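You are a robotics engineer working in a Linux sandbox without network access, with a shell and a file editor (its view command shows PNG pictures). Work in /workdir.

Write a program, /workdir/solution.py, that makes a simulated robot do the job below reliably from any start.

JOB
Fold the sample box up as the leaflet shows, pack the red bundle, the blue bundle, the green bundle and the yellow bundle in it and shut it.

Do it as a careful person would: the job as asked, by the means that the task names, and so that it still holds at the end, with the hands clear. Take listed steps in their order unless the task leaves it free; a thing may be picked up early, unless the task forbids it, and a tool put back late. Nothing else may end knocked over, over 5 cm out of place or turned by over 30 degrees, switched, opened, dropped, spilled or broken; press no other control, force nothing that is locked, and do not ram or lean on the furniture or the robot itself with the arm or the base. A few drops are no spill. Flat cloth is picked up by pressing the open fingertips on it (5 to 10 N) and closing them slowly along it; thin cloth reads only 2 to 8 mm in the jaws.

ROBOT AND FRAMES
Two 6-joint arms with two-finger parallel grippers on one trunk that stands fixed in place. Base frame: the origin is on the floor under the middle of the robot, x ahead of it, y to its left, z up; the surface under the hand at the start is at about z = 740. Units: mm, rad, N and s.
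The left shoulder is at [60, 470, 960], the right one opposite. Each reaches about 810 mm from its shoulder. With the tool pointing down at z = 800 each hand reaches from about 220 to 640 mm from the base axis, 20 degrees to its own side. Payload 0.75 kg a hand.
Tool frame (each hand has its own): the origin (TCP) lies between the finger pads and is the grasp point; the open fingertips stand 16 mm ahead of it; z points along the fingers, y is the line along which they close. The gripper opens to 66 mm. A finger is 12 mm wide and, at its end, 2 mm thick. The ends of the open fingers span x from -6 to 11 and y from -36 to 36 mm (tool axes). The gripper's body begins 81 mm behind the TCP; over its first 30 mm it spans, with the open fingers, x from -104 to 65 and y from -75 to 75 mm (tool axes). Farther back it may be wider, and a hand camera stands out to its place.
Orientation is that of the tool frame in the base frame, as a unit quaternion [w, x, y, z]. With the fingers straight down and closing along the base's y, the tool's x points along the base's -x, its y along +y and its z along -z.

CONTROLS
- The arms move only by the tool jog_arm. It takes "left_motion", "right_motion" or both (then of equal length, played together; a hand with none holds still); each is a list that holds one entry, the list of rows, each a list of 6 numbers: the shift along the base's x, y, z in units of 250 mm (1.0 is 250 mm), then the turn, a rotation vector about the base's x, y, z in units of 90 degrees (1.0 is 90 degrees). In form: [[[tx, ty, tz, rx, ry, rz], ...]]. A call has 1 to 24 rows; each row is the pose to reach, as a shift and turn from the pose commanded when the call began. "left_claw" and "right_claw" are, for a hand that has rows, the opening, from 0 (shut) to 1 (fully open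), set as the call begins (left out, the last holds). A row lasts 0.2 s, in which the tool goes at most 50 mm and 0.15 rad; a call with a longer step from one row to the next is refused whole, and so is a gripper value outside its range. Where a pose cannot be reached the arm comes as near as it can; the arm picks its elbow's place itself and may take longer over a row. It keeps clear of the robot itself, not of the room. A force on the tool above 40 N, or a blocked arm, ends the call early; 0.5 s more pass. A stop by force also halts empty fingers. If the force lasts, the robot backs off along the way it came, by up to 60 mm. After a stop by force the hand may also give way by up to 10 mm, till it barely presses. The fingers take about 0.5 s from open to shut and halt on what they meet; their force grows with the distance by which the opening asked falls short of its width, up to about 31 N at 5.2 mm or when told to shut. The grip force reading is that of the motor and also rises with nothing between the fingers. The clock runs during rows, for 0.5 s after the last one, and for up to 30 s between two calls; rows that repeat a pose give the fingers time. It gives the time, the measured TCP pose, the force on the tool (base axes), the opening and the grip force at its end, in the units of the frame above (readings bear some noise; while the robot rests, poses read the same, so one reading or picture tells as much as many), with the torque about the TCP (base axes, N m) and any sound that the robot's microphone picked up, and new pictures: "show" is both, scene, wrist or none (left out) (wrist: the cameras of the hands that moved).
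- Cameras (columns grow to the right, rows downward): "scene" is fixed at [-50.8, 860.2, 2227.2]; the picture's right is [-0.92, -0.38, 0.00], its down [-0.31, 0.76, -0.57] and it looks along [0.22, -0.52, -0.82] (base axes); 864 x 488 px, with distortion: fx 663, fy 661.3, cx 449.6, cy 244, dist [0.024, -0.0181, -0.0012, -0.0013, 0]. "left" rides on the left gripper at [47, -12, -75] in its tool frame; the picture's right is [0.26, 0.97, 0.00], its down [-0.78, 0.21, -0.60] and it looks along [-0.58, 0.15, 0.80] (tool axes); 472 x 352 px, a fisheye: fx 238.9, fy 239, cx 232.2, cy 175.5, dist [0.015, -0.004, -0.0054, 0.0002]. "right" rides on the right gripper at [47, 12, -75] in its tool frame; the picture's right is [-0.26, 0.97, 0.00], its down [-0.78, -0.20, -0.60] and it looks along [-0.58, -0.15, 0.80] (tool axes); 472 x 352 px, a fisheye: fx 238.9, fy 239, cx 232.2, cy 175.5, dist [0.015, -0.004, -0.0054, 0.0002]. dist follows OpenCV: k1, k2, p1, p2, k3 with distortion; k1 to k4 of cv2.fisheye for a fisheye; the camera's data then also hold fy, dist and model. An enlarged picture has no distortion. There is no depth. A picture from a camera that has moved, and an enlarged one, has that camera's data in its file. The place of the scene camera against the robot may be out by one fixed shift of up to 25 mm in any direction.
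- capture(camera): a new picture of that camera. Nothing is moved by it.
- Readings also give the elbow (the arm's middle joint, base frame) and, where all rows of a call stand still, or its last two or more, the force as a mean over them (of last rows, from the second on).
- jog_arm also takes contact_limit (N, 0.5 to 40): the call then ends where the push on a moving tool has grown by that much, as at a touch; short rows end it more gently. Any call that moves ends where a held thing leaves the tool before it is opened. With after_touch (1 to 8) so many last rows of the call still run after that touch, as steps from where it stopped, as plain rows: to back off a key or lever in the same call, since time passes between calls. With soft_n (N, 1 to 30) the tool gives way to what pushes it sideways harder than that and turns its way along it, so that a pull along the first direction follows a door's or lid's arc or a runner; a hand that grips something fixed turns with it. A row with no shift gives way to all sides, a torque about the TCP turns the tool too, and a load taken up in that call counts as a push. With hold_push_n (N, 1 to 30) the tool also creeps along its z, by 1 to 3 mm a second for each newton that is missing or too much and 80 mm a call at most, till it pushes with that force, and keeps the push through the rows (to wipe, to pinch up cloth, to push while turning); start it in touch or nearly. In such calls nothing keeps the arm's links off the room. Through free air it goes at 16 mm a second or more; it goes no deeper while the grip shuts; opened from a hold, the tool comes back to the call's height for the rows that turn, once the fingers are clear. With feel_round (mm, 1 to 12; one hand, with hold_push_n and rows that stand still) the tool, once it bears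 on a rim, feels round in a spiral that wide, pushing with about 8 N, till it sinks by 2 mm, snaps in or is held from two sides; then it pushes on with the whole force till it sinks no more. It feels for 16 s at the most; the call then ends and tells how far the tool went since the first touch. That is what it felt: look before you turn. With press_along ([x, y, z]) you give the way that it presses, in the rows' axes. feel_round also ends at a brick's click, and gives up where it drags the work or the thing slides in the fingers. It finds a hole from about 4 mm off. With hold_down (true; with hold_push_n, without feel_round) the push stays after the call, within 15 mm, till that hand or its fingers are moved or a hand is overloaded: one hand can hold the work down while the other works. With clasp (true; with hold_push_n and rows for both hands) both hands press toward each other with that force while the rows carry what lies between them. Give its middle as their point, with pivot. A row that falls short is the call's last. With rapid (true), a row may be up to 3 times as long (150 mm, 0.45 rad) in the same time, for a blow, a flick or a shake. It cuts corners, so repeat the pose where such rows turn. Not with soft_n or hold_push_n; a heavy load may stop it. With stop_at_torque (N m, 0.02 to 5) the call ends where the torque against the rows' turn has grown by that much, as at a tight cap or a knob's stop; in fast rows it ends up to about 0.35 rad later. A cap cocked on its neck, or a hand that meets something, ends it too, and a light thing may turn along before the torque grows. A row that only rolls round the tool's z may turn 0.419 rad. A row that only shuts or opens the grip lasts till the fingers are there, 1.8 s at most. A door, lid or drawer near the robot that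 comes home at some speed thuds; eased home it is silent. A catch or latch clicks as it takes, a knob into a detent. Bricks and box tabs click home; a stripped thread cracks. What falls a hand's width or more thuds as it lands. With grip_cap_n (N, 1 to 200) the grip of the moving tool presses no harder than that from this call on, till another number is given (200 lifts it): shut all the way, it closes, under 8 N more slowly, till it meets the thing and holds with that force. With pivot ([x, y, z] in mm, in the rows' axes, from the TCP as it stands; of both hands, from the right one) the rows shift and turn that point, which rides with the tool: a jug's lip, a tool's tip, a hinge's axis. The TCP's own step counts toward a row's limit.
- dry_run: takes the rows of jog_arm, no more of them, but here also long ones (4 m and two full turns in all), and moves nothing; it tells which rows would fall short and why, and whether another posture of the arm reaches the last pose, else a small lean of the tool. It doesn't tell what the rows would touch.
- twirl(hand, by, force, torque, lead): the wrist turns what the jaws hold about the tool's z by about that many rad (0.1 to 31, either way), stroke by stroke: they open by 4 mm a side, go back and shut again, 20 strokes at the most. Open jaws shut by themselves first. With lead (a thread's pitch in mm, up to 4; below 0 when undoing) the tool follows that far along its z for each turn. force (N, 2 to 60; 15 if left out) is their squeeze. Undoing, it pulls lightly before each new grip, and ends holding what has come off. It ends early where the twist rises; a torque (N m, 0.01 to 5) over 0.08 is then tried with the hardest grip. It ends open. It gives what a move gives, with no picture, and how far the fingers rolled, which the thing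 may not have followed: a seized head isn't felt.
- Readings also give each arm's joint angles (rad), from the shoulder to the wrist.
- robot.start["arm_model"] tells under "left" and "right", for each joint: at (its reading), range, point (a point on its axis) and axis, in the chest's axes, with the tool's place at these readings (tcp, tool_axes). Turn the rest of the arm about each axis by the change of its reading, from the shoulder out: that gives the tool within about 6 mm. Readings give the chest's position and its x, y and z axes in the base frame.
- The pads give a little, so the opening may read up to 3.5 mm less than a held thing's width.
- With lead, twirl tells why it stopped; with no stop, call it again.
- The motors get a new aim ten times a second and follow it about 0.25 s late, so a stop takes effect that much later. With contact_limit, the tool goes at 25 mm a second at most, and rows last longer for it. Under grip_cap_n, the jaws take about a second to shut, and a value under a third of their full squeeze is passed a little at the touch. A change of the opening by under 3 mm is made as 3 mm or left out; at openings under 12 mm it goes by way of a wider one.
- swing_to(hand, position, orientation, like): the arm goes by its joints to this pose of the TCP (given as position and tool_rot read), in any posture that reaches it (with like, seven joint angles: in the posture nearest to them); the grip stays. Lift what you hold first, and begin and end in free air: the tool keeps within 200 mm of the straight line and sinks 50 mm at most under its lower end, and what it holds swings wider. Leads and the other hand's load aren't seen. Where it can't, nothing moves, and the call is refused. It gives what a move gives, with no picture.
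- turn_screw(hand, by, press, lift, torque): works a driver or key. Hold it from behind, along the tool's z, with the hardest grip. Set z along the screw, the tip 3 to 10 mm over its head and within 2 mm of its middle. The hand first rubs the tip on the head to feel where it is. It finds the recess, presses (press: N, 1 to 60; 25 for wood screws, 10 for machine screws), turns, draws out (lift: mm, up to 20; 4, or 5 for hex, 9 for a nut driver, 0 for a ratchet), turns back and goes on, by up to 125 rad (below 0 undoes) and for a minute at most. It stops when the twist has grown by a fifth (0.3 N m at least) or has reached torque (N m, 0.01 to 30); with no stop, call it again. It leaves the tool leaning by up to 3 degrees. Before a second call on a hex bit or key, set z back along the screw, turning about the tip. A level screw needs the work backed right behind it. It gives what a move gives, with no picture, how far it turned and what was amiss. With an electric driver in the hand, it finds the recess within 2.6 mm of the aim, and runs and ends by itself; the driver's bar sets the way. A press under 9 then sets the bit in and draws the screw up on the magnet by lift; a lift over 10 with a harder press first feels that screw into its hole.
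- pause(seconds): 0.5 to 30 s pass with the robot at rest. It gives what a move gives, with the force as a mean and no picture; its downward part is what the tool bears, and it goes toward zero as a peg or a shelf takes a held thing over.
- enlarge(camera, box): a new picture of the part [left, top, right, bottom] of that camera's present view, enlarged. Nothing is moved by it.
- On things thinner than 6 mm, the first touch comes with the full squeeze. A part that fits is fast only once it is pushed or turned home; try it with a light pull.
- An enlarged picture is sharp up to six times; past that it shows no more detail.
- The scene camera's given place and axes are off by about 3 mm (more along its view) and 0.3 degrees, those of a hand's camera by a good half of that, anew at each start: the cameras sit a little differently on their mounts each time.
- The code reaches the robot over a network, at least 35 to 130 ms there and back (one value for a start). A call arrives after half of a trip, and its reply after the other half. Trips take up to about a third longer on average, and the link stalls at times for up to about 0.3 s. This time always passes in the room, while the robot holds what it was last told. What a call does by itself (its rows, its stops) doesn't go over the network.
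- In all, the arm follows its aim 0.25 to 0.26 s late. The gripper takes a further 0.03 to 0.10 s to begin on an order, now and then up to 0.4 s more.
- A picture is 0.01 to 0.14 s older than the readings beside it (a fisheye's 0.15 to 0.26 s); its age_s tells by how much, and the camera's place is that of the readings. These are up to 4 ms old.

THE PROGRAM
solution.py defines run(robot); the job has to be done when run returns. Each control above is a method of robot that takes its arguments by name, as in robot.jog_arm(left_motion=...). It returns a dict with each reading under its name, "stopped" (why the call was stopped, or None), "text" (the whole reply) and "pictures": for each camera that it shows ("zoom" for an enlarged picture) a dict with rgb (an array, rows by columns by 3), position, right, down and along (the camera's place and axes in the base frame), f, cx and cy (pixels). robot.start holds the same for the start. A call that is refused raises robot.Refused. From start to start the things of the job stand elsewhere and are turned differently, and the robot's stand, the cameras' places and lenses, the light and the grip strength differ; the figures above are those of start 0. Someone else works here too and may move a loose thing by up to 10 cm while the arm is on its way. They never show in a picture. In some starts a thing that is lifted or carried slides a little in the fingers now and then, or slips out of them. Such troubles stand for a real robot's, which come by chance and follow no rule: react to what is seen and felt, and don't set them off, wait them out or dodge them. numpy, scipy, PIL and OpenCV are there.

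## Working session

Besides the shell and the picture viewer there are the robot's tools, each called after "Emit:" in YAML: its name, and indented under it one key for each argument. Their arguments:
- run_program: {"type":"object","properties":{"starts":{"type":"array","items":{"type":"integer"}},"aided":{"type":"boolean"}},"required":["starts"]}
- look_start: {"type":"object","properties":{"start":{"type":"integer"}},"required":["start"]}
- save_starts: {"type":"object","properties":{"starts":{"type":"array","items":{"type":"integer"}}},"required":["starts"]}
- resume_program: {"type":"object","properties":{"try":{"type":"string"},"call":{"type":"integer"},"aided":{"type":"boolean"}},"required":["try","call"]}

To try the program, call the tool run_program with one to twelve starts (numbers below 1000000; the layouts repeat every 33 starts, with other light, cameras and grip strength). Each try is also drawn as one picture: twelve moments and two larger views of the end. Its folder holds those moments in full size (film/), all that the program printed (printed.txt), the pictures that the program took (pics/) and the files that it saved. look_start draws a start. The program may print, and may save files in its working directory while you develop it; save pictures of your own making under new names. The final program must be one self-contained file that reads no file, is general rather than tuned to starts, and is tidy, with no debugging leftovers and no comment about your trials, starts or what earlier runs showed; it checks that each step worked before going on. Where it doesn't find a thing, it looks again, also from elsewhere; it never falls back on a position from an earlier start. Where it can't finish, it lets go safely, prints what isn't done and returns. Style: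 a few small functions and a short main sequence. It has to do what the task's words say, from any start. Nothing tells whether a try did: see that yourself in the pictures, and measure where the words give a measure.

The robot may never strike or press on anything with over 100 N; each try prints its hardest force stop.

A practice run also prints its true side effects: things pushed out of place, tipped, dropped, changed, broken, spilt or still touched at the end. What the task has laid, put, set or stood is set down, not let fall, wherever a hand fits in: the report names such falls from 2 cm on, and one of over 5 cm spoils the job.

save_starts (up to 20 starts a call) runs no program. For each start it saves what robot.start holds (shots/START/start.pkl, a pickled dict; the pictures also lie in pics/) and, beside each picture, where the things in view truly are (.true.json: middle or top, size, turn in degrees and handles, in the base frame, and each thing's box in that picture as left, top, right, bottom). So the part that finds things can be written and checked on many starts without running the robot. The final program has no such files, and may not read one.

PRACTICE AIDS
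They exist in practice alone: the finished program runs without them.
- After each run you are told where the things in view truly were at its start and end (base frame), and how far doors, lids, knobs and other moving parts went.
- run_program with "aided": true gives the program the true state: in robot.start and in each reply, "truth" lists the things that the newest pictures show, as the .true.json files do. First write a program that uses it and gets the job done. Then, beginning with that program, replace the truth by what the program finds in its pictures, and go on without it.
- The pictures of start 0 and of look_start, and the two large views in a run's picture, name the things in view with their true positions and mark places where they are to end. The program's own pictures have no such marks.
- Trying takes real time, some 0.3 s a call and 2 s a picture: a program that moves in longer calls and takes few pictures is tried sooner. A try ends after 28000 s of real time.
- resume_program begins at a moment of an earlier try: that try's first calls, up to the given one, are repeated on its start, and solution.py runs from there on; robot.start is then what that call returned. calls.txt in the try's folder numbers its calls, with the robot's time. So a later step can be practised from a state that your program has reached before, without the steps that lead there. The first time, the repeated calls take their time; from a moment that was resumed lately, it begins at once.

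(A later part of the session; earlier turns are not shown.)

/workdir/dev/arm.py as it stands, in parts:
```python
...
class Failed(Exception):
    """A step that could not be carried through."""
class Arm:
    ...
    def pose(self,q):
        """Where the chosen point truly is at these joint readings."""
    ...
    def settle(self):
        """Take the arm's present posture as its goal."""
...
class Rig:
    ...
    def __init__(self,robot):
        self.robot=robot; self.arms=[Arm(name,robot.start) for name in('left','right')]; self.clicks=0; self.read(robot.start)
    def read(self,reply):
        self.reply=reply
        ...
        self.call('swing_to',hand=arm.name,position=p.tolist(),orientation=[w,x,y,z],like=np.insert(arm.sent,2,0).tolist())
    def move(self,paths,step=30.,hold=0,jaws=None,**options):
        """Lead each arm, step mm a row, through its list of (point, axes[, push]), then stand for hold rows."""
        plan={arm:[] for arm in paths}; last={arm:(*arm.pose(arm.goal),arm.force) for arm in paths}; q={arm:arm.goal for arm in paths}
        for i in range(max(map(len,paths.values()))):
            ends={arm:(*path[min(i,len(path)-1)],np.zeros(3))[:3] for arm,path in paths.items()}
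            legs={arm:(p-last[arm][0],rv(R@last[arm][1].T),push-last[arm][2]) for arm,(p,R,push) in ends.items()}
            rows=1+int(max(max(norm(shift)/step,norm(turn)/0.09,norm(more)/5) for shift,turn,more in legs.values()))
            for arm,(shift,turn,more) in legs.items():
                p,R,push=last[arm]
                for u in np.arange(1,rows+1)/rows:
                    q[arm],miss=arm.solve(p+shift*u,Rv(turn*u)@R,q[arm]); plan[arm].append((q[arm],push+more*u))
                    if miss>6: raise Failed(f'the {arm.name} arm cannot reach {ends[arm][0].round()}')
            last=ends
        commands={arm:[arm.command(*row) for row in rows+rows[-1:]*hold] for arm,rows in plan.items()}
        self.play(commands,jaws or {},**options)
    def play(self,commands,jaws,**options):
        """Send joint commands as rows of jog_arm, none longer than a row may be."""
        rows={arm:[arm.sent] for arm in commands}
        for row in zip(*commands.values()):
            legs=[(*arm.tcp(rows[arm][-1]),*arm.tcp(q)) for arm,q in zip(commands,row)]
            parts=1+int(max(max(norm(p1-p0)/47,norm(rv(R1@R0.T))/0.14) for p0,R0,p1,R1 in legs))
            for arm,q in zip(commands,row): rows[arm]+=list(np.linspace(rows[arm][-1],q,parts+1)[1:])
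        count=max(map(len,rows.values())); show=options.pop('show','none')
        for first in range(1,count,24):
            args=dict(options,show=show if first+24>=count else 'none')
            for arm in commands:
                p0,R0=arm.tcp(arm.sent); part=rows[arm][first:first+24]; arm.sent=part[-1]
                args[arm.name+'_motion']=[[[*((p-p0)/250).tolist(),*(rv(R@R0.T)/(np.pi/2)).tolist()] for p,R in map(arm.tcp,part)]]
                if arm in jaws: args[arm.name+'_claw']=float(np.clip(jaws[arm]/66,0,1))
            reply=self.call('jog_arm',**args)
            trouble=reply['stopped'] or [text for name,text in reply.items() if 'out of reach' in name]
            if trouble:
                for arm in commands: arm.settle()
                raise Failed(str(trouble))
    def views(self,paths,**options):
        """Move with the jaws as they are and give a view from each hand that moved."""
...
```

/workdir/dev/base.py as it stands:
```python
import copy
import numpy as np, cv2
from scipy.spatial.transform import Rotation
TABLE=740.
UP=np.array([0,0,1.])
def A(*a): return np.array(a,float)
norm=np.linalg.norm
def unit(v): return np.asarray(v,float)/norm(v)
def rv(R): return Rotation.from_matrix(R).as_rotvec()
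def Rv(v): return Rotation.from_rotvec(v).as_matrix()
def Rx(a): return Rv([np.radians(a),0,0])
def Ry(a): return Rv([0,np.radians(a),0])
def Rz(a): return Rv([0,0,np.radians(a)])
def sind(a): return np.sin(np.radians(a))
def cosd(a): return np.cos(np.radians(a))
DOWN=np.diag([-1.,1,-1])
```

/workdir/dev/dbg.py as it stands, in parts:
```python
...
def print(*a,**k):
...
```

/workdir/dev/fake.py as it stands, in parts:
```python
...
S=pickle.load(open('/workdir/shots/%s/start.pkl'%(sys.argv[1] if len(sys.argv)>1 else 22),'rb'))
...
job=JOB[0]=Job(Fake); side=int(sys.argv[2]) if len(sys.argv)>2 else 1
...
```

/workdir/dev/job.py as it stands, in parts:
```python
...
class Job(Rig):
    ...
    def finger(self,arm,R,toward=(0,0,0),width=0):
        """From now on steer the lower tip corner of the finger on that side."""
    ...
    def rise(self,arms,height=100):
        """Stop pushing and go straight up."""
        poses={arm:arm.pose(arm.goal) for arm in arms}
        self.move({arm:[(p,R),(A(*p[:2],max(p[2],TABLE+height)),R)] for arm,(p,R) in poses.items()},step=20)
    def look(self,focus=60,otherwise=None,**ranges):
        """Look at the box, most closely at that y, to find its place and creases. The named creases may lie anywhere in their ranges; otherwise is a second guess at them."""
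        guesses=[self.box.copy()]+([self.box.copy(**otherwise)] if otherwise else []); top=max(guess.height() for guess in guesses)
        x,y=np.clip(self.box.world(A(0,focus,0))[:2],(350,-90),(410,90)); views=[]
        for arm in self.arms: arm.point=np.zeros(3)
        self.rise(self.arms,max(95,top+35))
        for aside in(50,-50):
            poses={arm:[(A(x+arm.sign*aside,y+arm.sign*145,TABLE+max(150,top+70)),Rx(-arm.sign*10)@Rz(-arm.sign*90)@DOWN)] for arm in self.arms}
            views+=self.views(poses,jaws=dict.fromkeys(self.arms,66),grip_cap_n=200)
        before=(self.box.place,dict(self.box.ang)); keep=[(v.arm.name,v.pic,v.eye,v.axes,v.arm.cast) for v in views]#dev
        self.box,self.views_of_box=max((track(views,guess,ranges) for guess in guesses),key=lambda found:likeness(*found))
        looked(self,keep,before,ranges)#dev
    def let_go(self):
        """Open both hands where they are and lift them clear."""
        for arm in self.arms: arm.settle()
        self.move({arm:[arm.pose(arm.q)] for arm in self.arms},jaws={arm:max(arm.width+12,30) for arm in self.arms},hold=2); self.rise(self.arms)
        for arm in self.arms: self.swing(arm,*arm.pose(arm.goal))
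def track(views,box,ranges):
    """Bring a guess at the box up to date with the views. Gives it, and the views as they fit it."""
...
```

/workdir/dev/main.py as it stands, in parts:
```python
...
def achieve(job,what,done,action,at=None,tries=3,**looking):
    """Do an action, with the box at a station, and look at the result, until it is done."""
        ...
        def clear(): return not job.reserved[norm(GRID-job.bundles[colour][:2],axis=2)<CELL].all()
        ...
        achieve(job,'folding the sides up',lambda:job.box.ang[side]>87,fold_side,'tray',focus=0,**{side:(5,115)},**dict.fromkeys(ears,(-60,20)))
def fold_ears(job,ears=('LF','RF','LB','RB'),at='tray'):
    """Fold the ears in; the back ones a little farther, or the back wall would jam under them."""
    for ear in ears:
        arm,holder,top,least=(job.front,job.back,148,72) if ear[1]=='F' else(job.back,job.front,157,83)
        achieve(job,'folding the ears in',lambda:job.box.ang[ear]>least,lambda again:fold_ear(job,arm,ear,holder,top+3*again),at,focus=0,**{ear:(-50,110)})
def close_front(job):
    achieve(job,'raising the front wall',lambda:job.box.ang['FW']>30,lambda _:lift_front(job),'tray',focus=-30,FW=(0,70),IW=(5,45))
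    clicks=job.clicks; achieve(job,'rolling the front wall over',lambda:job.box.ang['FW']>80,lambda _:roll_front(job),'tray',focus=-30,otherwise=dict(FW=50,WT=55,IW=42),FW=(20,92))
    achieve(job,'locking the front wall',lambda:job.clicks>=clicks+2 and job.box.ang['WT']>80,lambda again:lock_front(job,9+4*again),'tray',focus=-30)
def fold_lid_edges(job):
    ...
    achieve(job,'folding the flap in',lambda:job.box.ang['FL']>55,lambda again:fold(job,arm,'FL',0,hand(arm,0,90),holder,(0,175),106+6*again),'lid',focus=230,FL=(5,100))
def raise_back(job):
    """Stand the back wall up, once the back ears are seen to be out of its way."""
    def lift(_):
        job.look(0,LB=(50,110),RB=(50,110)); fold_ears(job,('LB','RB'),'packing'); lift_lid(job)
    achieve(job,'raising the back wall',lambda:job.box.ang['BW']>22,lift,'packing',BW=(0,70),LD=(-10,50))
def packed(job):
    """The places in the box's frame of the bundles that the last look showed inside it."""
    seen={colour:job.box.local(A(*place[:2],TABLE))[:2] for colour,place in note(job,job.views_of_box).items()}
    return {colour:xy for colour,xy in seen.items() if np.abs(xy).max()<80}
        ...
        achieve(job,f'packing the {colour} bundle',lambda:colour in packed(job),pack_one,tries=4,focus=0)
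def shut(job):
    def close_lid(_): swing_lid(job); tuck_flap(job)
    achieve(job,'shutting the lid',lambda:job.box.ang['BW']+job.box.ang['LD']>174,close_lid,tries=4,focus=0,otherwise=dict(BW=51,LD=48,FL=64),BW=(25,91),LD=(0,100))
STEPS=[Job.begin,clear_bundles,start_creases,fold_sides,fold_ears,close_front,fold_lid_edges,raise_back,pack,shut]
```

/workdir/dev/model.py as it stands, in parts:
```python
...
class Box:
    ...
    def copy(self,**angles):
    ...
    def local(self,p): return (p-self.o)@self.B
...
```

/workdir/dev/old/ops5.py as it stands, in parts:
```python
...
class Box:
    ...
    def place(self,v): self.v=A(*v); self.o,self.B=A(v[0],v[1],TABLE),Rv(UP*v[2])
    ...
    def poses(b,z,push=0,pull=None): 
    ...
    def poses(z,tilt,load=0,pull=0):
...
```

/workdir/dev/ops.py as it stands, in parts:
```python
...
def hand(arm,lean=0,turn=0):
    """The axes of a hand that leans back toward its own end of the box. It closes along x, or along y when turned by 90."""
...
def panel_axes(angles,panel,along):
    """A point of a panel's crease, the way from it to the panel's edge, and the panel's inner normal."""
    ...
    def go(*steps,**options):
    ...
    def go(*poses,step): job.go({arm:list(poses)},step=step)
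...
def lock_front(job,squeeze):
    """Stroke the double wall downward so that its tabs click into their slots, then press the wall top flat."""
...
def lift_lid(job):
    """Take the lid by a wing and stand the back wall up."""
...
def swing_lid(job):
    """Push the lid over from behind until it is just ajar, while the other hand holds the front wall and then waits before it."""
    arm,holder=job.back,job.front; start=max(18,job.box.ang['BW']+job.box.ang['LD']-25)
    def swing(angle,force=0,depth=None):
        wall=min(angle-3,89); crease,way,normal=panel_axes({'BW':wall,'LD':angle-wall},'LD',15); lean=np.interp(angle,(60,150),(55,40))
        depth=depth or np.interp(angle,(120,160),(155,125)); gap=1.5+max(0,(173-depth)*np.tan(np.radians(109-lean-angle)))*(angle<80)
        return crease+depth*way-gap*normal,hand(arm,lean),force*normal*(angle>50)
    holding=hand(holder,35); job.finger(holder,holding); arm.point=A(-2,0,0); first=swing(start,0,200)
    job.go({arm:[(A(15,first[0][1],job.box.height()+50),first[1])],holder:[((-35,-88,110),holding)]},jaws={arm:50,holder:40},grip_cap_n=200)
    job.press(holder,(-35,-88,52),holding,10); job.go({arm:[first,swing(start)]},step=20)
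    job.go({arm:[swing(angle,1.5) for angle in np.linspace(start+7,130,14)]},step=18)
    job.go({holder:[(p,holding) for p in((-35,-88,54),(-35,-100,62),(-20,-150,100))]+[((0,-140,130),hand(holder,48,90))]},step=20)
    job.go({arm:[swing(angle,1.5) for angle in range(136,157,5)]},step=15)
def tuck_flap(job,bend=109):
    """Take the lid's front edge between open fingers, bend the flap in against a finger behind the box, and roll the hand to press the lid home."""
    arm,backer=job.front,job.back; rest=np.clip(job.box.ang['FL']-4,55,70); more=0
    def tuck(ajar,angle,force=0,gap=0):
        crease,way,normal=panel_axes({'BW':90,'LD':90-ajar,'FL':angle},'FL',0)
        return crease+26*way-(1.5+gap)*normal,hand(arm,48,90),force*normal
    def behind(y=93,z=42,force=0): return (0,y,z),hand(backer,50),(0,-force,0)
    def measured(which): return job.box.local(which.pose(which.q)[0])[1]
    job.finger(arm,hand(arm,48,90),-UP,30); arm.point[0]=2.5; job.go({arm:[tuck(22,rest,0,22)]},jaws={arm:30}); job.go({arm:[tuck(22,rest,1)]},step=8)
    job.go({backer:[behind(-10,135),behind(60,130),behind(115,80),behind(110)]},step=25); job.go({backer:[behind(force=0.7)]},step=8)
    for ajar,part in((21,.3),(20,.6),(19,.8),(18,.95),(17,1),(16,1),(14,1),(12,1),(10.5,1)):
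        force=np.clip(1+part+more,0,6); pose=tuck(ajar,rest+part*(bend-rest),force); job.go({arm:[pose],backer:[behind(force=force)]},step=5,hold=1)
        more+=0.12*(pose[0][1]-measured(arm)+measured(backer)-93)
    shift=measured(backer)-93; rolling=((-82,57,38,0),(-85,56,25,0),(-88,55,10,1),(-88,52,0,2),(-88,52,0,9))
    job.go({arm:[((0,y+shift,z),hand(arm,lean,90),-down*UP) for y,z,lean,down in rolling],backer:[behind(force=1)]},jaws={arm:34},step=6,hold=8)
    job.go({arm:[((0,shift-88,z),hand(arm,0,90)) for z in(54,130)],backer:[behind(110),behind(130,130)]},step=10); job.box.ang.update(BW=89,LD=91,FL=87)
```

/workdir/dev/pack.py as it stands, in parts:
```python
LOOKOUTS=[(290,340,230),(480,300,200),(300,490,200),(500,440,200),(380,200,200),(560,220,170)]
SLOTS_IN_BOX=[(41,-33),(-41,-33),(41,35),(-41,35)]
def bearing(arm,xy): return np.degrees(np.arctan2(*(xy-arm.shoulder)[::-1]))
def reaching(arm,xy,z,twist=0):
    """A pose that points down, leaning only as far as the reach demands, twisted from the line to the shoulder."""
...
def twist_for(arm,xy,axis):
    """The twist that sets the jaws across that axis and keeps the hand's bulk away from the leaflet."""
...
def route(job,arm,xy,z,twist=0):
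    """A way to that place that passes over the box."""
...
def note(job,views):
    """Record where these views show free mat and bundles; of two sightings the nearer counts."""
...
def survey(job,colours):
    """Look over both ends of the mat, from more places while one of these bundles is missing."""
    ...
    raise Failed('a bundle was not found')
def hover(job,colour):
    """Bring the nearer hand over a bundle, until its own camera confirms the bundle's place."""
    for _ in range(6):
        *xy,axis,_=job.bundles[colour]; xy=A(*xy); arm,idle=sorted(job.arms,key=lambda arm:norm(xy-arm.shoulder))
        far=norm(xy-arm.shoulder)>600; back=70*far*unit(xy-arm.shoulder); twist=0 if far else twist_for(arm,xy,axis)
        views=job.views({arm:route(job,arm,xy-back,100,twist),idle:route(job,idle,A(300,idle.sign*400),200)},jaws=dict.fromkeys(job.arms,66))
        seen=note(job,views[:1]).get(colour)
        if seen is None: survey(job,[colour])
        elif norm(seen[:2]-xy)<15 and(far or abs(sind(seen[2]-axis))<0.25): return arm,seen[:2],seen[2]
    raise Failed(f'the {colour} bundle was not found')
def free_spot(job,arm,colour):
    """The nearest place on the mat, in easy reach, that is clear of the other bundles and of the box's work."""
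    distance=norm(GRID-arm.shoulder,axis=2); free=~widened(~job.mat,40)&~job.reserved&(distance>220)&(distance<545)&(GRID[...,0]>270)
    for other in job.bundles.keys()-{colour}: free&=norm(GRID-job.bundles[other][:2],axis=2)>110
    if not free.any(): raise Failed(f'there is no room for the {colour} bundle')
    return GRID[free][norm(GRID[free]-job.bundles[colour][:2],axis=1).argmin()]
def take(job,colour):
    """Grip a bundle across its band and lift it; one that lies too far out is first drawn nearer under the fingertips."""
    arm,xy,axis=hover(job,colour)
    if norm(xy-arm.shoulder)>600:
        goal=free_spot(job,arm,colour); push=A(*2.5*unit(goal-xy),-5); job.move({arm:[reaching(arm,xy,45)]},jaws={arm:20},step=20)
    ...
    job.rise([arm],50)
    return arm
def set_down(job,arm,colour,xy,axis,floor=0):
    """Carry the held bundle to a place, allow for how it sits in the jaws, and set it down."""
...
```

View /tmp/a.png

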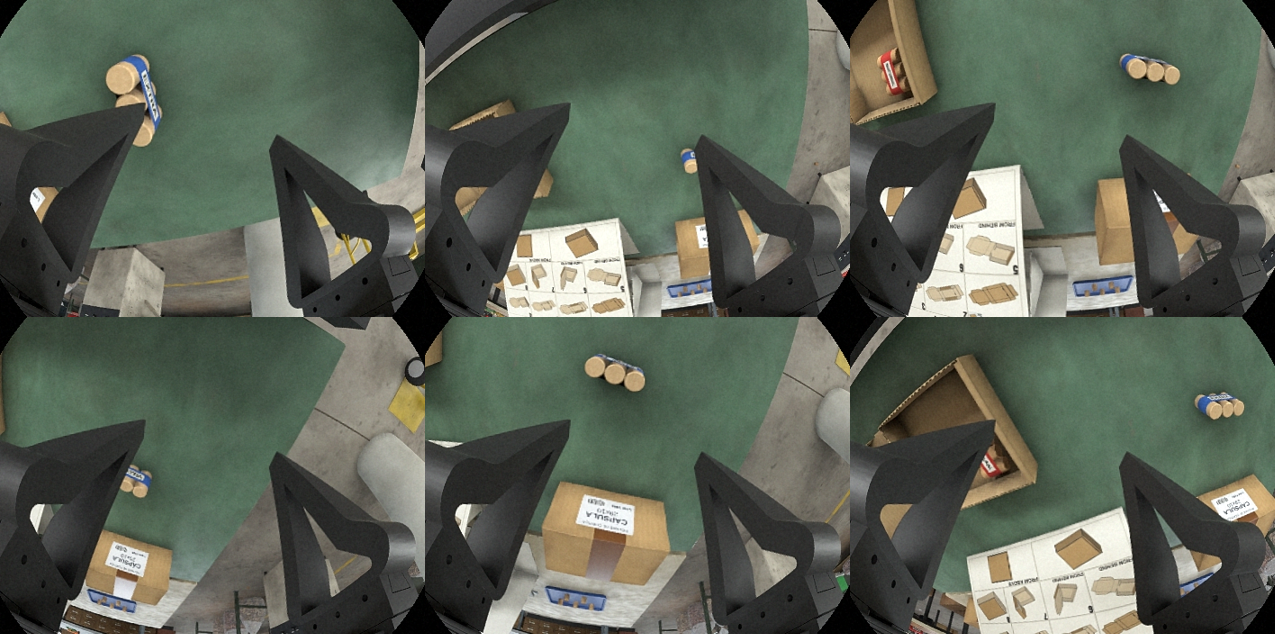

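```bash
cd /workdir/dev && cat > sub.py <<'E'
def sub(f,a,b,n=1):
    s=open(f).read(); assert s.count(a)>=1,(f,a); open(f,'w').write(s.replace(a,b) if n==0 else s.replace(a,b,n))
def block(f,a,b,new):
    s=open(f).read(); i=s.index(a); j=s.index(b,i+1) if b else len(s); open(f,'w').write(s[:i]+new+s[j:])
E
python3 - <<'E'
from sub import *
block('ops.py','def tuck_flap',None,'''def tuck_flap(job,bend=109):
    """Take the lid's front edge between open fingers, bend the flap in against a finger behind the box, and roll the hand to press the lid home."""
    arm,backer=job.front,job.back; rest=np.clip(job.box.ang['FL']-4,55,65); more=0
    def tuck(ajar,part,width,force=0,gap=0):
        job.finger(arm,hand(arm,48,90),-UP,width); arm.point[0]=2.5
        crease,way,normal=panel_axes({'BW':90,'LD':90-ajar,'FL':rest+part*(bend-rest)},'FL',0)
        return crease+(24+2*part)*way-(1.5+gap)*normal,hand(arm,48,90),force*normal
    def behind(y=93,z=42,force=0): return (0,y,z),hand(backer,50),(0,-force,0)
    def measured(which): return job.box.local(which.pose(which.q)[0])[1]
    job.go({arm:[tuck(22,0,43,0,22)]},jaws={arm:43}); job.go({arm:[tuck(22,0,43,1)]},step=8)
    job.go({backer:[behind(-10,135),behind(60,130),behind(115,80),behind(110)]},step=25); job.go({backer:[behind(force=0.7)]},step=8)
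    for ajar,part,width in((21,.3,43),(20,.55,38),(19,.75,34),(18,.9,30),(17,1,30),(16,1,30),(14,1,30),(12,1,30),(10.5,1,30)):
        force=np.clip(1+part+more,0,6); pose=tuck(ajar,part,width,force); job.go({arm:[pose],backer:[behind(force=force)]},jaws={arm:width},step=5,hold=1)
        shift=measured(backer)-93; lag=pose[0][1]+shift-measured(arm); more+=0.12*lag
        if lag>7: raise Failed('the flap does not give')
    rolling=((-82,57,38,0),(-85,56,25,0),(-88,55,10,1),(-88,52,0,2),(-88,52,0,7))
    job.go({arm:[((0,y+shift,z),hand(arm,lean,90),-down*UP) for y,z,lean,down in rolling],backer:[behind(force=1)]},jaws={arm:34},step=6,hold=8)
    job.go({arm:[((0,shift-88,z),hand(arm,0,90)) for z in(54,130)],backer:[behind(110),behind(130,130)]},step=10); job.box.ang.update(BW=88,LD=93,FL=87)
''')
sub('ops.py',"range(136,157,5)","range(137,158,5)")
block('main.py','def shut(','STEPS=','''def shut(job):
    """Shut the lid and see that it stays down."""
    pressed=[]
    def angle(): return job.box.ang['BW']+job.box.ang['LD']
    def close_lid(_):
        pressed.clear()
        if angle()<150: swing_lid(job)
        tuck_flap(job); pressed.append(True)
    achieve(job,'shutting the lid',lambda:pressed and angle()>168,close_lid,tries=4,focus=0,guesses=(dict(BW=51,LD=48,FL=62),dict(BW=88,LD=93,FL=87)),BW=(25,91),LD=(0,100))
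''')
block('main.py','def raise_back','def packed','''def raise_back(job):
    achieve(job,'raising the back wall',lambda:job.box.ang['BW']>22,lambda _:lift_lid(job),'packing',BW=(0,70),LD=(-10,50))
''')
sub('main.py',"def fold_ears(job,ears=('LF','RF','LB','RB'),at='tray'):","def fold_ears(job,ears=('LF','RF','LB','RB')):")
sub('main.py',"157,83)","157,79)"); sub('main.py',"top+3*again),at,","top+3*again),'tray',")
sub('main.py',"lock_front(job,9+4*again),'tray',focus=-30)","lock_front(job,9+4*again),'tray',focus=-30,LB=(50,110),RB=(50,110))\n    fold_ears(job,('LB','RB'))")
sub('main.py',"otherwise=dict(FW=50,WT=55,IW=42)","guesses=(dict(FW=50,WT=55,IW=42),{})")
sub('job.py',"otherwise=None,","guesses=({},),"); sub('job.py',"otherwise is a second guess at them","of several guesses at them the best is kept")
sub('job.py',"guesses=[self.box.copy()]+([self.box.copy(**otherwise)] if otherwise else []);","guesses=[self.box.copy(**angles) for angles in guesses];")
sub('job.py',"        before=(self.box","        self.resync()\n        before=(self.box")
sub('job.py',"""        for arm in self.arms: self.swing(arm,*arm.pose(arm.goal))
""","")
sub('job.py',"for arm,(p,R) in poses.items()},step=20)","for arm,(p,R) in poses.items()},step=20,slack=60)")
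sub('arm.py',"hold=0,jaws=None,","hold=0,jaws=None,slack=6,"); sub('arm.py',"if miss>6:","if miss>slack:")
sub('arm.py',"self.clicks=0;","self.clicks=0; self.jolted=False;")
sub('arm.py',"                for arm in commands: arm.settle()\n                raise","                for arm in commands: arm.settle()\n                self.jolted=True; raise")
sub('arm.py',"    def move(self",'''    def resync(self):
        """A stopped call leaves the robot's commanded pose unknown; a swing to where the hands are sets it anew."""
        for arm in self.arms*self.jolted: self.swing(arm,*arm.pose(arm.goal))
        self.jolted=False
    def move(self''')
block('pack.py','def hover','def free_spot','''def hover(job,colour,heights=(100,)):
    """Bring the nearer hand over a bundle and down through these heights; at each, its own camera must confirm the bundle's place."""
    level=0
    for _ in range(9):
        *xy,axis,_=job.bundles[colour]; xy=A(*xy); arm,idle=sorted(job.arms,key=lambda arm:norm(xy-arm.shoulder))
        far=norm(xy-arm.shoulder)>EASY_REACH; back=70*far*unit(xy-arm.shoulder); twist=0 if far else twist_for(arm,xy,axis)
        if level: paths={arm:[reaching(arm,xy,heights[level],twist)]}
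        else: job.rise(job.arms,70); paths={arm:route(job,arm,xy-back,heights[0],twist),idle:route(job,idle,A(300,idle.sign*400),200)}
        seen=note(job,job.views(paths,jaws=dict.fromkeys(job.arms,66))[:1]).get(colour)
        confirmed=seen is not None and norm(seen[:2]-xy)<15 and(far or abs(sind(seen[2]-axis))<0.25)
        if confirmed and(far or level==len(heights)-1): return arm,seen[:2],seen[2]
        if seen is None and not level: survey(job,[colour])
        level=level+1 if confirmed else 0
    raise Failed(f'the {colour} bundle was not found')
''')
block('pack.py','def take','def set_down','''def draw_near(job,arm,colour):
    """Slide a bundle under the fingertips to a free place in easy reach."""
    xy=job.bundles[colour][:2]; goal=free_spot(job,arm,colour); push=A(*2.5*unit(goal-xy),-5); job.move({arm:[reaching(arm,xy,45)]},jaws={arm:20},step=20)
    job.move({arm:[reaching(arm,xy,24),(*reaching(arm,xy,24),-5*UP)]+[(*reaching(arm,p,24),push) for p in np.linspace(xy,goal,5)]},step=10)
    job.rise([arm]); job.bundles[colour][:2]=goal
def take(job,colour):
    """Grip a bundle across its band and lift it; one that lies too far out is first drawn nearer."""
    for _ in range(4):
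        arm,xy,axis=hover(job,colour,(100,38))
        if norm(xy-arm.shoulder)<EASY_REACH+15: break
        draw_near(job,arm,colour)
    grip=reaching(arm,xy,6,twist_for(arm,xy,axis)); job.move({arm:[(grip[0]+30*UP,grip[1])]})
    job.move({arm:[grip]},step=5,contact_limit=14); job.move({arm:[grip]},jaws={arm:0},grip_cap_n=18,hold=6); print('   grip',arm.width)#dev
    if not 38<arm.width<52: raise Failed(f'the {colour} bundle was missed')
    job.rise([arm],50)
    return arm
''')
sub('pack.py',"SLOTS_IN_BOX=","EASY_REACH=600\nSLOTS_IN_BOX=")
E
grep -n "job.move({arm:\[grip\]},step=5" pack.py | cut -c1-80
```

```text
70:    job.move({arm:[grip]},step=5,contact_limit=14); job.move({arm:[grip]},jaw
```

```bash
cd /workdir/dev && python3 - <<'E'
from sub import *
import re
sub('pack.py',"far=norm(xy-arm.shoulder)>EASY_REACH;","far=not level and norm(xy-arm.shoulder)>EASY_REACH;")
sub('pack.py',"else: job.rise(job.arms,70); paths=","else: paths=")
sub('pack.py',"return arm,seen[:2],seen[2]","return arm,seen[:2],seen[2],far")
sub('pack.py',"""arm,xy,axis=hover(job,colour,(100,38))
        if norm(xy-arm.shoulder)<EASY_REACH+15: break
        draw_near(job,arm,colour)
""","""arm,xy,axis,far=hover(job,colour,(100,38))
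        if not far: break
        draw_near(job,arm,colour)
    else: raise Failed(f'the {colour} bundle is out of reach')
""")
for f in('arm.py','see.py','job.py','ops.py','pack.py','main.py'):
    out=[]
    for l in open(f):
        m=re.match(r"(\s*)(\S.*?); (print\('   .*#dev\n)",l)
        out+=[m[1]+m[2]+'\n',m[1]+m[3]] if m else [l]
    open(f,'w').write(''.join(out))
E
grep -n "#dev" base.py model.py arm.py see.py job.py ops.py pack.py main.py | cut -c1-110; ./mk.sh ''; python3 fake.py 22 1; echo $(grep "CLOSE\|reach" /tmp/out.txt | uniq)
```

```text
see.py:115:            if DEBUG: print(colour,A(*middle),A(*size),round(score,2))#dev
see.py:118:DEBUG=0#dev
job.py:34:        print('cal',len(sightings),min(s[0] for s in sightings),round(worst,1),place[:2],np.degrees(
job.py:70:        before=(self.box.place,dict(self.box.ang)); keep=[(v.arm.name,v.pic,v.eye,v.axes,v.arm.cast)
job.py:72:        looked(self,keep,before,ranges)#dev
ops.py:65:    print('   fold',panel,round(start),round(now),round(effort),i,tt(job.reply,[panel]))#dev
ops.py:112:        print('   pinch',arm.width,tt(job.reply,['FW','WT','IW']))#dev
pack.py:29:    if len(views)!=2 or found: print('   seen',bt(job.reply,found))#dev
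pack.py:72:    print('   grip',arm.width)#dev
pack.py:81:    print('   held',seen if seen is None else (A(*seen[:2],tip[2])-tip)@R,arm.width)#dev
main.py:9:        print(NCALL[0],what,attempt)#dev
Traceback (most recent call last):
  File "/workdir/dev/fake.py", line 30, in <module>
    for step in STEPS[2:8]: step(job); print(step.__name__,'ok')
                            ~~~~^^^^^
  File "<string>", line 716, in close_front
  File "<string>", line 683, in achieve
Failed: rolling the front wall over
```

Emit:
run_program:
  starts: [37,43,38,48,49,55]
  aided: true

```text
start 37: the program ran to its end; ended at 990 s after 456 calls; force stops 0; side effects: none; picture: runs/066_start37/film.png
truly, at the start (base frame, mm): sample box middle [410.0, 162.0, 741.0], turned 156.0 degrees; bundle middle [595.0, 420.0, 752.0], turned -121.0 degrees; sample box inside top [409.0, 160.0, 743.0], turned 156.0 degrees; bundle middle [295.0, 424.0, 752.0], turned -57.0 degrees; bundle middle [361.0, -431.0, 752.0], turned 127.0 degrees; bundle middle [642.0, -205.0, 752.0], turned -9.0 degrees; sample box right front ear middle [347.0, 318.0, 741.0], turned to -0.0 degrees (shut 90.0, open 0.0); sample box inner wall middle [479.0, 318.0, 741.0], turned to 0.0 degrees (shut 90.0, open 0.0); sample box wall top middle [468.0, 293.0, 741.0], turned to -0.0 degrees (shut 90.0, open 0.0); sample box front wall middle [457.0, 268.0, 741.0], turned to -0.0 degrees (shut 90.0, open 0.0); sample box right side middle [299.0, 210.0, 741.0], turned to 0.0 degrees (shut 90.0, open 0.0); sample box lid middle [318.0, -46.0, 741.0], turned to 0.0 degrees (shut 90.0, open 0.0); sample box lid flap middle [275.0, -144.0, 741.0], turned to 0.0 degrees (shut 90.0, open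 0.0); sample box left front ear middle [568.0, 220.0, 741.0], turned to -0.0 degrees (shut 90.0, open 0.0); sample box right lid wing middle [215.0, -4.0, 741.0], turned to 0.0 degrees (shut 90.0, open 0.0); sample box left lid wing middle [418.0, -94.0, 741.0], turned to 0.0 degrees (shut 90.0, open 0.0)
truly, at the end (base frame, mm): sample box wall top middle [403.0, 105.0, 791.0], turned to 88.9 degrees (shut 90.0, open 0.0); sample box lid flap middle [403.0, 97.0, 770.0], turned to 87.0 degrees (shut 90.0, open 0.0); sample box back wall middle [402.0, -76.0, 766.0], turned to 87.5 degrees (shut 90.0, open 0.0); sample box front wall middle [403.0, 108.0, 766.0], turned to 89.4 degrees (shut 90.0, open 0.0); sample box inner wall middle [403.0, 101.0, 767.0], turned to 90.3 degrees (shut 90.0, open 0.0); sample box lid middle [402.0, 9.0, 790.0], turned to 92.7 degrees (shut 90.0, open 0.0); sample box right side middle [306.0, 17.0, 766.0], turned to 89.9 degrees (shut 90.0, open 0.0); sample box left side middle [499.0, 16.0, 766.0], turned to 90.0 degrees (shut 90.0, open 0.0); leaflet middle [744.0, 71.0, 873.0], turned -94.0 degrees
truly, parts that move: sample box right front ear turns from 90 (shut) to 0 (open) degrees: -0 at the start, -51.8 to 152.4 on the way, 89.6 at the end; sample box inner wall turns from 90 (shut) to 0 (open) degrees: 0 at the start, 0 to 109.7 on the way, 90.3 at the end; sample box wall top turns from 90 (shut) to 0 (open) degrees: -0 at the start, -0.2 to 97.3 on the way, 88.9 at the end; sample box front wall turns from 90 (shut) to 0 (open) degrees: -0 at the start, -0.1 to 90.5 on the way, 89.4 at the end; sample box right side turns from 90 (shut) to 0 (open) degrees: 0 at the start, 0 to 152.8 on the way, 89.9 at the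 end; sample box lid turns from 90 (shut) to 0 (open) degrees: 0 at the start, -2.1 to 92.7 on the way, 92.7 at the end; sample box lid flap turns from 90 (shut) to 0 (open) degrees: 0 at the start, 0 to 111.6 on the way, 87 at the end; sample box left front ear turns from 90 (shut) to 0 (open) degrees: -0 at the start, -76 to 146.3 on the way, 89.6 at the end

start 43: the program ran to its end; ended at 1002 s after 455 calls; force stops 0; side effects: none; picture: runs/066_start43/film.png
truly, at the start (base frame, mm): sample box middle [443.0, 116.0, 741.0], turned -179.0 degrees; bundle middle [328.0, 359.0, 752.0], turned 4.0 degrees; sample box inside top [443.0, 114.0, 743.0], turned -179.0 degrees; bundle middle [439.0, 422.0, 752.0], turned 55.0 degrees; bundle middle [312.0, -268.0, 752.0], turned -19.0 degrees; bundle middle [539.0, -316.0, 752.0], turned 130.0 degrees; sample box right lid wing middle [338.0, -117.0, 741.0], turned to 0.0 degrees (shut 90.0, open 0.0); sample box right back ear middle [325.0, -3.0, 741.0], turned to 0.0 degrees (shut 90.0, open 0.0); sample box lid middle [449.0, -111.0, 741.0], turned to 0.0 degrees (shut 90.0, open 0.0); sample box back wall middle [446.0, 0.0, 741.0], turned to -0.0 degrees (shut 90.0, open 0.0); sample box right front ear middle [320.0, 231.0, 741.0], turned to -0.0 degrees (shut 90.0, open 0.0); sample box wall top middle [440.0, 260.0, 741.0], turned to -0.0 degrees (shut 90.0, open 0.0); sample box inner wall middle [439.0, 288.0, 741.0], turned to 0.0 degrees (shut 90.0, open 0.0); sample box lid flap middle [452.0, -218.0, 741.0], turned to 0.0 degrees (shut 90.0, open 0.0); sample box front wall middle [441.0, 232.0, 741.0], turned to -0.0 degrees (shut 90.0, open 0.0); sample box right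 side middle [322.0, 113.0, 741.0], turned to 0.0 degrees (shut 90.0, open 0.0)
truly, at the end (base frame, mm): sample box middle [394.0, 13.0, 741.0], turned 180.0 degrees; sample box wall top middle [395.0, 102.0, 791.0], turned to 89.0 degrees (shut 90.0, open 0.0); sample box lid flap middle [395.0, 94.0, 770.0], turned to 87.2 degrees (shut 90.0, open 0.0); sample box front wall middle [395.0, 105.0, 766.0], turned to 89.4 degrees (shut 90.0, open 0.0); sample box inner wall middle [395.0, 98.0, 767.0], turned to 90.1 degrees (shut 90.0, open 0.0); sample box back wall middle [394.0, -79.0, 766.0], turned to 87.5 degrees (shut 90.0, open 0.0); sample box lid middle [394.0, 6.0, 790.0], turned to 92.5 degrees (shut 90.0, open 0.0); sample box left lid wing middle [485.0, 9.0, 771.0], turned to 94.4 degrees (shut 90.0, open 0.0); sample box right lid wing middle [302.0, 10.0, 771.0], turned to 89.3 degrees (shut 90.0, open 0.0); sample box right side middle [298.0, 14.0, 766.0], turned to 89.9 degrees (shut 90.0, open 0.0); sample box left side middle [491.0, 13.0, 766.0], turned to 90.0 degrees (shut 90.0, open 0.0); leaflet middle [757.0, -3.0, 873.0], turned -87.0 degrees
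truly, parts that move: sample box right lid wing turns from 90 (shut) to 0 (open) degrees: 0 at the start, 0 to 155.1 on the way, 89.3 at the end; sample box right back ear turns from 90 (shut) to 0 (open) degrees: 0 at the start, -58.5 to 161.8 on the way, 90.5 at the end; sample box lid turns from 90 (shut) to 0 (open) degrees: 0 at the start, -0.8 to 92.5 on the way, 92.5 at the end; sample box back wall turns from 90 (shut) to 0 (open) degrees: -0 at the start, -0 to 90.6 on the way, 87.5 at the end; sample box right front ear turns from 90 (shut) to 0 (open) degrees: -0 at the start, -58.5 to 150.5 on the way, 89.6 at the end; sample box wall top turns from 90 (shut) to 0 (open) degrees: -0 at the start, -0.1 to 97.2 on the way, 89 at the end; sample box inner wall turns from 90 (shut) to 0 (open) degrees: 0 at the start, 0 to 110.2 on the way, 90.1 at the end; sample box lid flap turns from 90 (shut) to 0 (open) degrees: 0 at the start, 0 to 115.5 on the way, 87.2 at the end

start 38: the program ran to its end; ended at 683 s after 324 calls; force stops 1, the hardest at 40 N; side effects: none; picture: runs/066_start38/film.png
truly, at the start (base frame, mm): sample box middle [472.0, 75.0, 741.0], turned 154.0 degrees; bundle middle [608.0, 455.0, 752.0], turned -143.0 degrees; sample box inside top [471.0, 73.0, 743.0], turned 154.0 degrees; bundle middle [386.0, 312.0, 752.0], turned -112.0 degrees; bundle middle [445.0, -370.0, 752.0], turned 116.0 degrees; bundle middle [650.0, -360.0, 752.0], turned 77.0 degrees; sample box right side middle [363.0, 128.0, 741.0], turned to 0.0 degrees (shut 90.0, open 0.0); sample box right front ear middle [415.0, 234.0, 741.0], turned to -0.0 degrees (shut 90.0, open 0.0); sample box lid middle [371.0, -129.0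, 741.0], turned to 0.0 degrees (shut 90.0, open 0.0); sample box right lid wing middle [270.0, -83.0, 741.0], turned to 0.0 degrees (shut 90.0, open 0.0); sample box lid flap middle [324.0, -224.0, 741.0], turned to 0.0 degrees (shut 90.0, open 0.0); sample box back wall middle [420.0, -29.0, 741.0], turned to -0.0 degrees (shut 90.0, open 0.0); sample box front wall middle [523.0, 179.0, 741.0], turned to -0.0 degrees (shut 90.0, open 0.0); sample box right back ear middle [312.0, 25.0, 741.0], turned to 0.0 degrees (shut 90.0, open 0.0); sample box wall top middle [535.0, 204.0, 741.0], turned to -0.0 degrees (shut 90.0, open 0.0); sample box left lid wing middle [469.0, -181.0, 741.0], turned to 0.0 degrees (shut 90.0, open 0.0)
truly, at the end (base frame, mm): sample box middle [404.0, 36.0, 742.0], turned 178.0 degrees; bundle middle [608.0, 455.0, 752.0], turned -143.0 degrees; sample box inside top [404.0, 34.0, 743.0], turned 178.0 degrees; bundle middle [328.0, 325.0, 752.0], turned 0.0 degrees; bundle middle [488.0, -425.0, 752.0], turned 180.0 degrees; bundle middle [650.0, -360.0, 752.0], turned 77.0 degrees; sample box inner wall middle [408.0, 135.0, 798.0], turned to 42.9 degrees (shut 90.0, open 0.0); sample box left back ear middle [470.0, -56.0, 766.0], turned to 88.1 degrees (shut 90.0, open 0.0); sample box wall top middle [408.0, 157.0, 783.0], turned to 55.4 degrees (shut 90.0, open 0.0); sample box right front ear middle [340.0, 127.0, 766.0], turned to 87.9 degrees (shut 90.0, open 0.0); sample box front wall middle [408.0, 143.0, 761.0], turned to 51.3 degrees (shut 90.0, open 0.0); sample box back wall middle [400.0, -80.0, 742.0], turned to -0.0 degrees (shut 90.0, open 0.0); sample box left side middle [500.0, 33.0, 766.0], turned to 90.7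 degrees (shut 90.0, open 0.0); sample box right back ear middle [333.0, -48.0, 766.0], turned to 93.3 degrees (shut 90.0, open 0.0); sample box left front ear middle [474.0, 123.0, 766.0], turned to 87.9 degrees (shut 90.0, open 0.0); sample box left lid wing middle [507.0, -198.0, 746.0], turned to 13.5 degrees (shut 90.0, open 0.0)
truly, parts that move: sample box right side turns from 90 (shut) to 0 (open) degrees: 0 at the start, 0 to 155.1 on the way, 90.7 at the end; sample box right front ear turns from 90 (shut) to 0 (open) degrees: -0 at the start, -59.9 to 152.9 on the way, 87.9 at the end; sample box lid turns from 90 (shut) to 0 (open) degrees: 0 at the start, 0 to 0 on the way, 0 at the end; sample box right lid wing turns from 90 (shut) to 0 (open) degrees: 0 at the start, 0 to 44.3 on the way, 20.4 at the end; sample box lid flap turns from 90 (shut) to 0 (open) degrees: 0 at the start, 0 to 40.7 on the way, 19.9 at the end; sample box back wall turns from 90 (shut) to 0 (open) degrees: -0 at the start, -0.1 to 1.2 on the way, -0 at the end; sample box front wall turns from 90 (shut) to 0 (open) degrees: -0 at the start, -0.1 to 90.5 on the way, 51.3 at the end; sample box right back ear turns from 90 (shut) to 0 (open) degrees: 0 at the start, -59.8 to 163.7 on the way, 93.3 at the end

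start 48: the program ran to its end; ended at 980 s after 451 calls; force stops 0; side effects: none; picture: runs/066_start48/film.png
truly, at the start (base frame, mm): sample box middle [446.0, 88.0, 741.0], turned -177.0 degrees; bundle middle [334.0, 353.0, 752.0], turned 47.0 degrees; sample box inside top [446.0, 86.0, 743.0], turned -177.0 degrees; bundle middle [533.0, 361.0, 752.0], turned -76.0 degrees; bundle middle [281.0, -292.0, 752.0], turned -105.0 degrees; bundle middle [473.0, -511.0, 752.0], turned -34.0 degrees; sample box right side middle [324.0, 83.0, 741.0], turned to 0.0 degrees (shut 90.0, open 0.0); sample box right front ear middle [319.0, 200.0, 741.0], turned to -0.0 degrees (shut 90.0, open 0.0); sample box right lid wing middle [345.0, -147.0, 741.0], turned to 0.0 degrees (shut 90.0, open 0.0); sample box front wall middle [440.0, 204.0, 741.0], turned to -0.0 degrees (shut 90.0, open 0.0); sample box right back ear middle [330.0, -33.0, 741.0], turned to 0.0 degrees (shut 90.0, open 0.0); sample box wall top middle [439.0, 232.0, 741.0], turned to -0.0 degrees (shut 90.0, open 0.0); sample box lid middle [456.0, -139.0, 741.0], turned to 0.0 degrees (shut 90.0, open 0.0); sample box inner wall middle [438.0, 259.0, 741.0], turned to 0.0 degrees (shut 90.0, open 0.0); sample box back wall middle [451.0, -28.0, 741.0], turned to -0.0 degrees (shut 90.0, open 0.0); sample box lid flap middle [460.0, -245.0, 741.0], turned to 0.0 degrees (shut 90.0, open 0.0)
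truly, at the end (base frame, mm): sample box wall top middle [392.0, 110.0, 791.0], turned to 88.7 degrees (shut 90.0, open 0.0); sample box lid flap middle [392.0, 101.0, 770.0], turned to 87.2 degrees (shut 90.0, open 0.0); sample box back wall middle [396.0, -71.0, 766.0], turned to 87.5 degrees (shut 90.0, open 0.0); sample box front wall middle [392.0, 113.0, 766.0], turned to 89.4 degrees (shut 90.0, open 0.0); sample box inner wall middle [392.0, 106.0, 767.0], turned to 90.5 degrees (shut 90.0, open 0.0); sample box lid middle [394.0, 14.0, 791.0], turned to 92.5 degrees (shut 90.0, open 0.0); sample box right lid wing middle [302.0, 15.0, 771.0], turned to 89.6 degrees (shut 90.0, open 0.0); sample box right side middle [297.0, 19.0, 766.0], turned to 90.0 degrees (shut 90.0, open 0.0); sample box left side middle [490.0, 23.0, 766.0], turned to 90.0 degrees (shut 90.0, open 0.0); leaflet middle [770.0, -53.0, 873.0], turned -83.0 degrees
truly, parts that move: sample box right side turns from 90 (shut) to 0 (open) degrees: 0 at the start, 0 to 154.5 on the way, 90 at the end; sample box right front ear turns from 90 (shut) to 0 (open) degrees: -0 at the start, -57.7 to 152.7 on the way, 89.6 at the end; sample box right lid wing turns from 90 (shut) to 0 (open) degrees: 0 at the start, 0 to 170.1 on the way, 89.6 at the end; sample box front wall turns from 90 (shut) to 0 (open) degrees: -0 at the start, -0.1 to 90.5 on the way, 89.4 at the end; sample box right back ear turns from 90 (shut) to 0 (open) degrees: 0 at the start, -57.7 to 163.7 on the way, 90.5 at the end; sample box wall top turns from 90 (shut) to 0 (open) degrees: -0 at the start, -0.1 to 97.6 on the way, 88.7 at the end; sample box lid turns from 90 (shut) to 0 (open) degrees: 0 at the start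, -0.9 to 92.5 on the way, 92.5 at the end; sample box inner wall turns from 90 (shut) to 0 (open) degrees: 0 at the start, 0 to 110 on the way, 90.5 at the end

start 49: the program ran to its end; ended at 1035 s after 474 calls; force stops 0; side effects: none; picture: runs/066_start49/film.png
truly, at the start (base frame, mm): sample box middle [357.0, -1.0, 741.0], turned 173.0 degrees; bundle middle [456.0, 282.0, 752.0], turned 6.0 degrees; sample box inside top [357.0, -3.0, 743.0], turned 173.0 degrees; bundle middle [563.0, 359.0, 752.0], turned -4.0 degrees; bundle middle [479.0, -374.0, 752.0], turned 104.0 degrees; bundle middle [644.0, -287.0, 752.0], turned 0.0 degrees; sample box back wall middle [342.0, -116.0, 741.0], turned to -0.0 degrees (shut 90.0, open 0.0); sample box lid middle [328.0, -226.0, 741.0], turned to 0.0 degrees (shut 90.0, open 0.0); sample box right back ear middle [222.0, -100.0, 741.0], turned to 0.0 degrees (shut 90.0, open 0.0); sample box right lid wing middle [217.0, -215.0, 741.0], turned to 0.0 degrees (shut 90.0, open 0.0); sample box right front ear middle [253.0, 131.0, 741.0], turned to -0.0 degrees (shut 90.0, open 0.0); sample box right side middle [237.0, 15.0, 741.0], turned to 0.0 degrees (shut 90.0, open 0.0); sample box left back ear middle [462.0, -131.0, 741.0], turned to 0.0 degrees (shut 90.0, open 0.0); sample box left lid wing middle [438.0, -244.0, 741.0], turned to 0.0 degrees (shut 90.0, open 0.0); sample box front wall middle [372.0, 114.0, 741.0], turned to -0.0 degrees (shut 90.0, open 0.0); sample box wall top middle [376.0, 142.0, 741.0], turned to -0.0 degrees (shut 90.0, open 0.0)
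truly, at the end (base frame, mm): sample box wall top middle [387.0, 106.0, 791.0], turned to 89.4 degrees (shut 90.0, open 0.0); sample box lid flap middle [387.0, 98.0, 770.0], turned to 87.0 degrees (shut 90.0, open 0.0); sample box front wall middle [387.0, 109.0, 766.0], turned to 89.4 degrees (shut 90.0, open 0.0); sample box inner wall middle [387.0, 102.0, 766.0], turned to 89.8 degrees (shut 90.0, open 0.0); sample box back wall middle [388.0, -75.0, 766.0], turned to 87.4 degrees (shut 90.0, open 0.0); sample box lid middle [388.0, 11.0, 790.0], turned to 92.6 degrees (shut 90.0, open 0.0); sample box right lid wing middle [296.0, 13.0, 771.0], turned to 89.8 degrees (shut 90.0, open 0.0); sample box right side middle [291.0, 17.0, 766.0], turned to 90.0 degrees (shut 90.0, open 0.0); sample box left side middle [484.0, 18.0, 766.0], turned to 90.0 degrees (shut 90.0, open 0.0); leaflet middle [743.0, 63.0, 873.0], turned -95.0 degrees
truly, parts that move: sample box back wall turns from 90 (shut) to 0 (open) degrees: -0 at the start, -0.1 to 90.5 on the way, 87.4 at the end; sample box lid turns from 90 (shut) to 0 (open) degrees: 0 at the start, -0.9 to 92.6 on the way, 92.6 at the end; sample box right back ear turns from 90 (shut) to 0 (open) degrees: 0 at the start, -52.1 to 160.6 on the way, 89.4 at the end; sample box right lid wing turns from 90 (shut) to 0 (open) degrees: 0 at the start, 0 to 166.1 on the way, 89.8 at the end; sample box right front ear turns from 90 (shut) to 0 (open) degrees: -0 at the start, -52.1 to 153.9 on the way, 89.6 at the end; sample box right side turns from 90 (shut) to 0 (open) degrees: 0 at the start, 0 to 152.8 on the way, 90 at the end; sample box left back ear turns from 90 (shut) to 0 (open) degrees: 0 at the start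, -76.2 to 155.9 on the way, 89.4 at the end; sample box left lid wing turns from 90 (shut) to 0 (open) degrees: 0 at the start, 0 to 163.8 on the way, 95.1 at the end

start 55: the program ran to its end; ended at 1036 s after 474 calls; force stops 0; side effects: none; picture: runs/066_start55/film.png
truly, at the start (base frame, mm): sample box middle [466.0, 52.0, 741.0], turned -178.0 degrees; bundle middle [358.0, 374.0, 752.0], turned 55.0 degrees; sample box inside top [466.0, 51.0, 743.0], turned -178.0 degrees; bundle middle [468.0, 373.0, 752.0], turned -111.0 degrees; bundle middle [384.0, -366.0, 752.0], turned 105.0 degrees; bundle middle [566.0, -363.0, 752.0], turned 108.0 degrees; sample box right back ear middle [350.0, -68.0, 741.0], turned to 0.0 degrees (shut 90.0, open 0.0); sample box right lid wing middle [365.0, -183.0, 741.0], turned to 0.0 degrees (shut 90.0, open 0.0); sample box right front ear middle [340.0, 165.0, 741.0], turned to -0.0 degrees (shut 90.0, open 0.0); sample box right side middle [345.0, 47.0, 741.0], turned to 0.0 degrees (shut 90.0, open 0.0); sample box back wall middle [471.0, -64.0, 741.0], turned to -0.0 degrees (shut 90.0, open 0.0); sample box lid middle [476.0, -175.0, 741.0], turned to 0.0 degrees (shut 90.0, open 0.0); sample box front wall middle [461.0, 169.0, 741.0], turned to -0.0 degrees (shut 90.0, open 0.0); sample box wall top middle [460.0, 196.0, 741.0], turned to -0.0 degrees (shut 90.0, open 0.0); sample box inner wall middle [458.0, 224.0, 741.0], turned to 0.0 degrees (shut 90.0, open 0.0); sample box lid flap middle [480.0, -281.0, 741.0], turned to 0.0 degrees (shut 90.0, open 0.0)
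truly, at the end (base frame, mm): sample box wall top middle [387.0, 114.0, 791.0], turned to 89.9 degrees (shut 90.0, open 0.0); sample box lid flap middle [387.0, 106.0, 770.0], turned to 87.1 degrees (shut 90.0, open 0.0); sample box front wall middle [387.0, 118.0, 766.0], turned to 89.4 degrees (shut 90.0, open 0.0); sample box back wall middle [392.0, -67.0, 766.0], turned to 87.6 degrees (shut 90.0, open 0.0); sample box inner wall middle [387.0, 111.0, 766.0], turned to 89.3 degrees (shut 90.0, open 0.0); sample box lid middle [390.0, 19.0, 790.0], turned to 92.6 degrees (shut 90.0, open 0.0); sample box right lid wing middle [297.0, 19.0, 771.0], turned to 89.5 degrees (shut 90.0, open 0.0); sample box right side middle [293.0, 23.0, 766.0], turned to 90.4 degrees (shut 90.0, open 0.0); sample box left side middle [486.0, 29.0, 766.0], turned to 90.0 degrees (shut 90.0, open 0.0); leaflet middle [793.0, 9.0, 873.0], turned -89.0 degrees
truly, parts that move: sample box right back ear turns from 90 (shut) to 0 (open) degrees: 0 at the start, -70.4 to 165.3 on the way, 91.4 at the end; sample box right lid wing turns from 90 (shut) to 0 (open) degrees: 0 at the start, 0 to 166.1 on the way, 89.5 at the end; sample box right front ear turns from 90 (shut) to 0 (open) degrees: -0 at the start, -70.5 to 151.2 on the way, 89.6 at the end; sample box right side turns from 90 (shut) to 0 (open) degrees: 0 at the start, 0 to 158.4 on the way, 90.4 at the end; sample box back wall turns from 90 (shut) to 0 (open) degrees: -0 at the start, -0 to 90.5 on the way, 87.6 at the end; sample box lid turns from 90 (shut) to 0 (open) degrees: 0 at the start, -0.9 to 92.6 on the way, 92.6 at the end; sample box front wall turns from 90 (shut) to 0 (open) degrees: -0 at the start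, -0.1 to 90.5 on the way, 89.4 at the end; sample box wall top turns from 90 (shut) to 0 (open) degrees: -0 at the start, -0.2 to 97.4 on the way, 89.9 at the end
```

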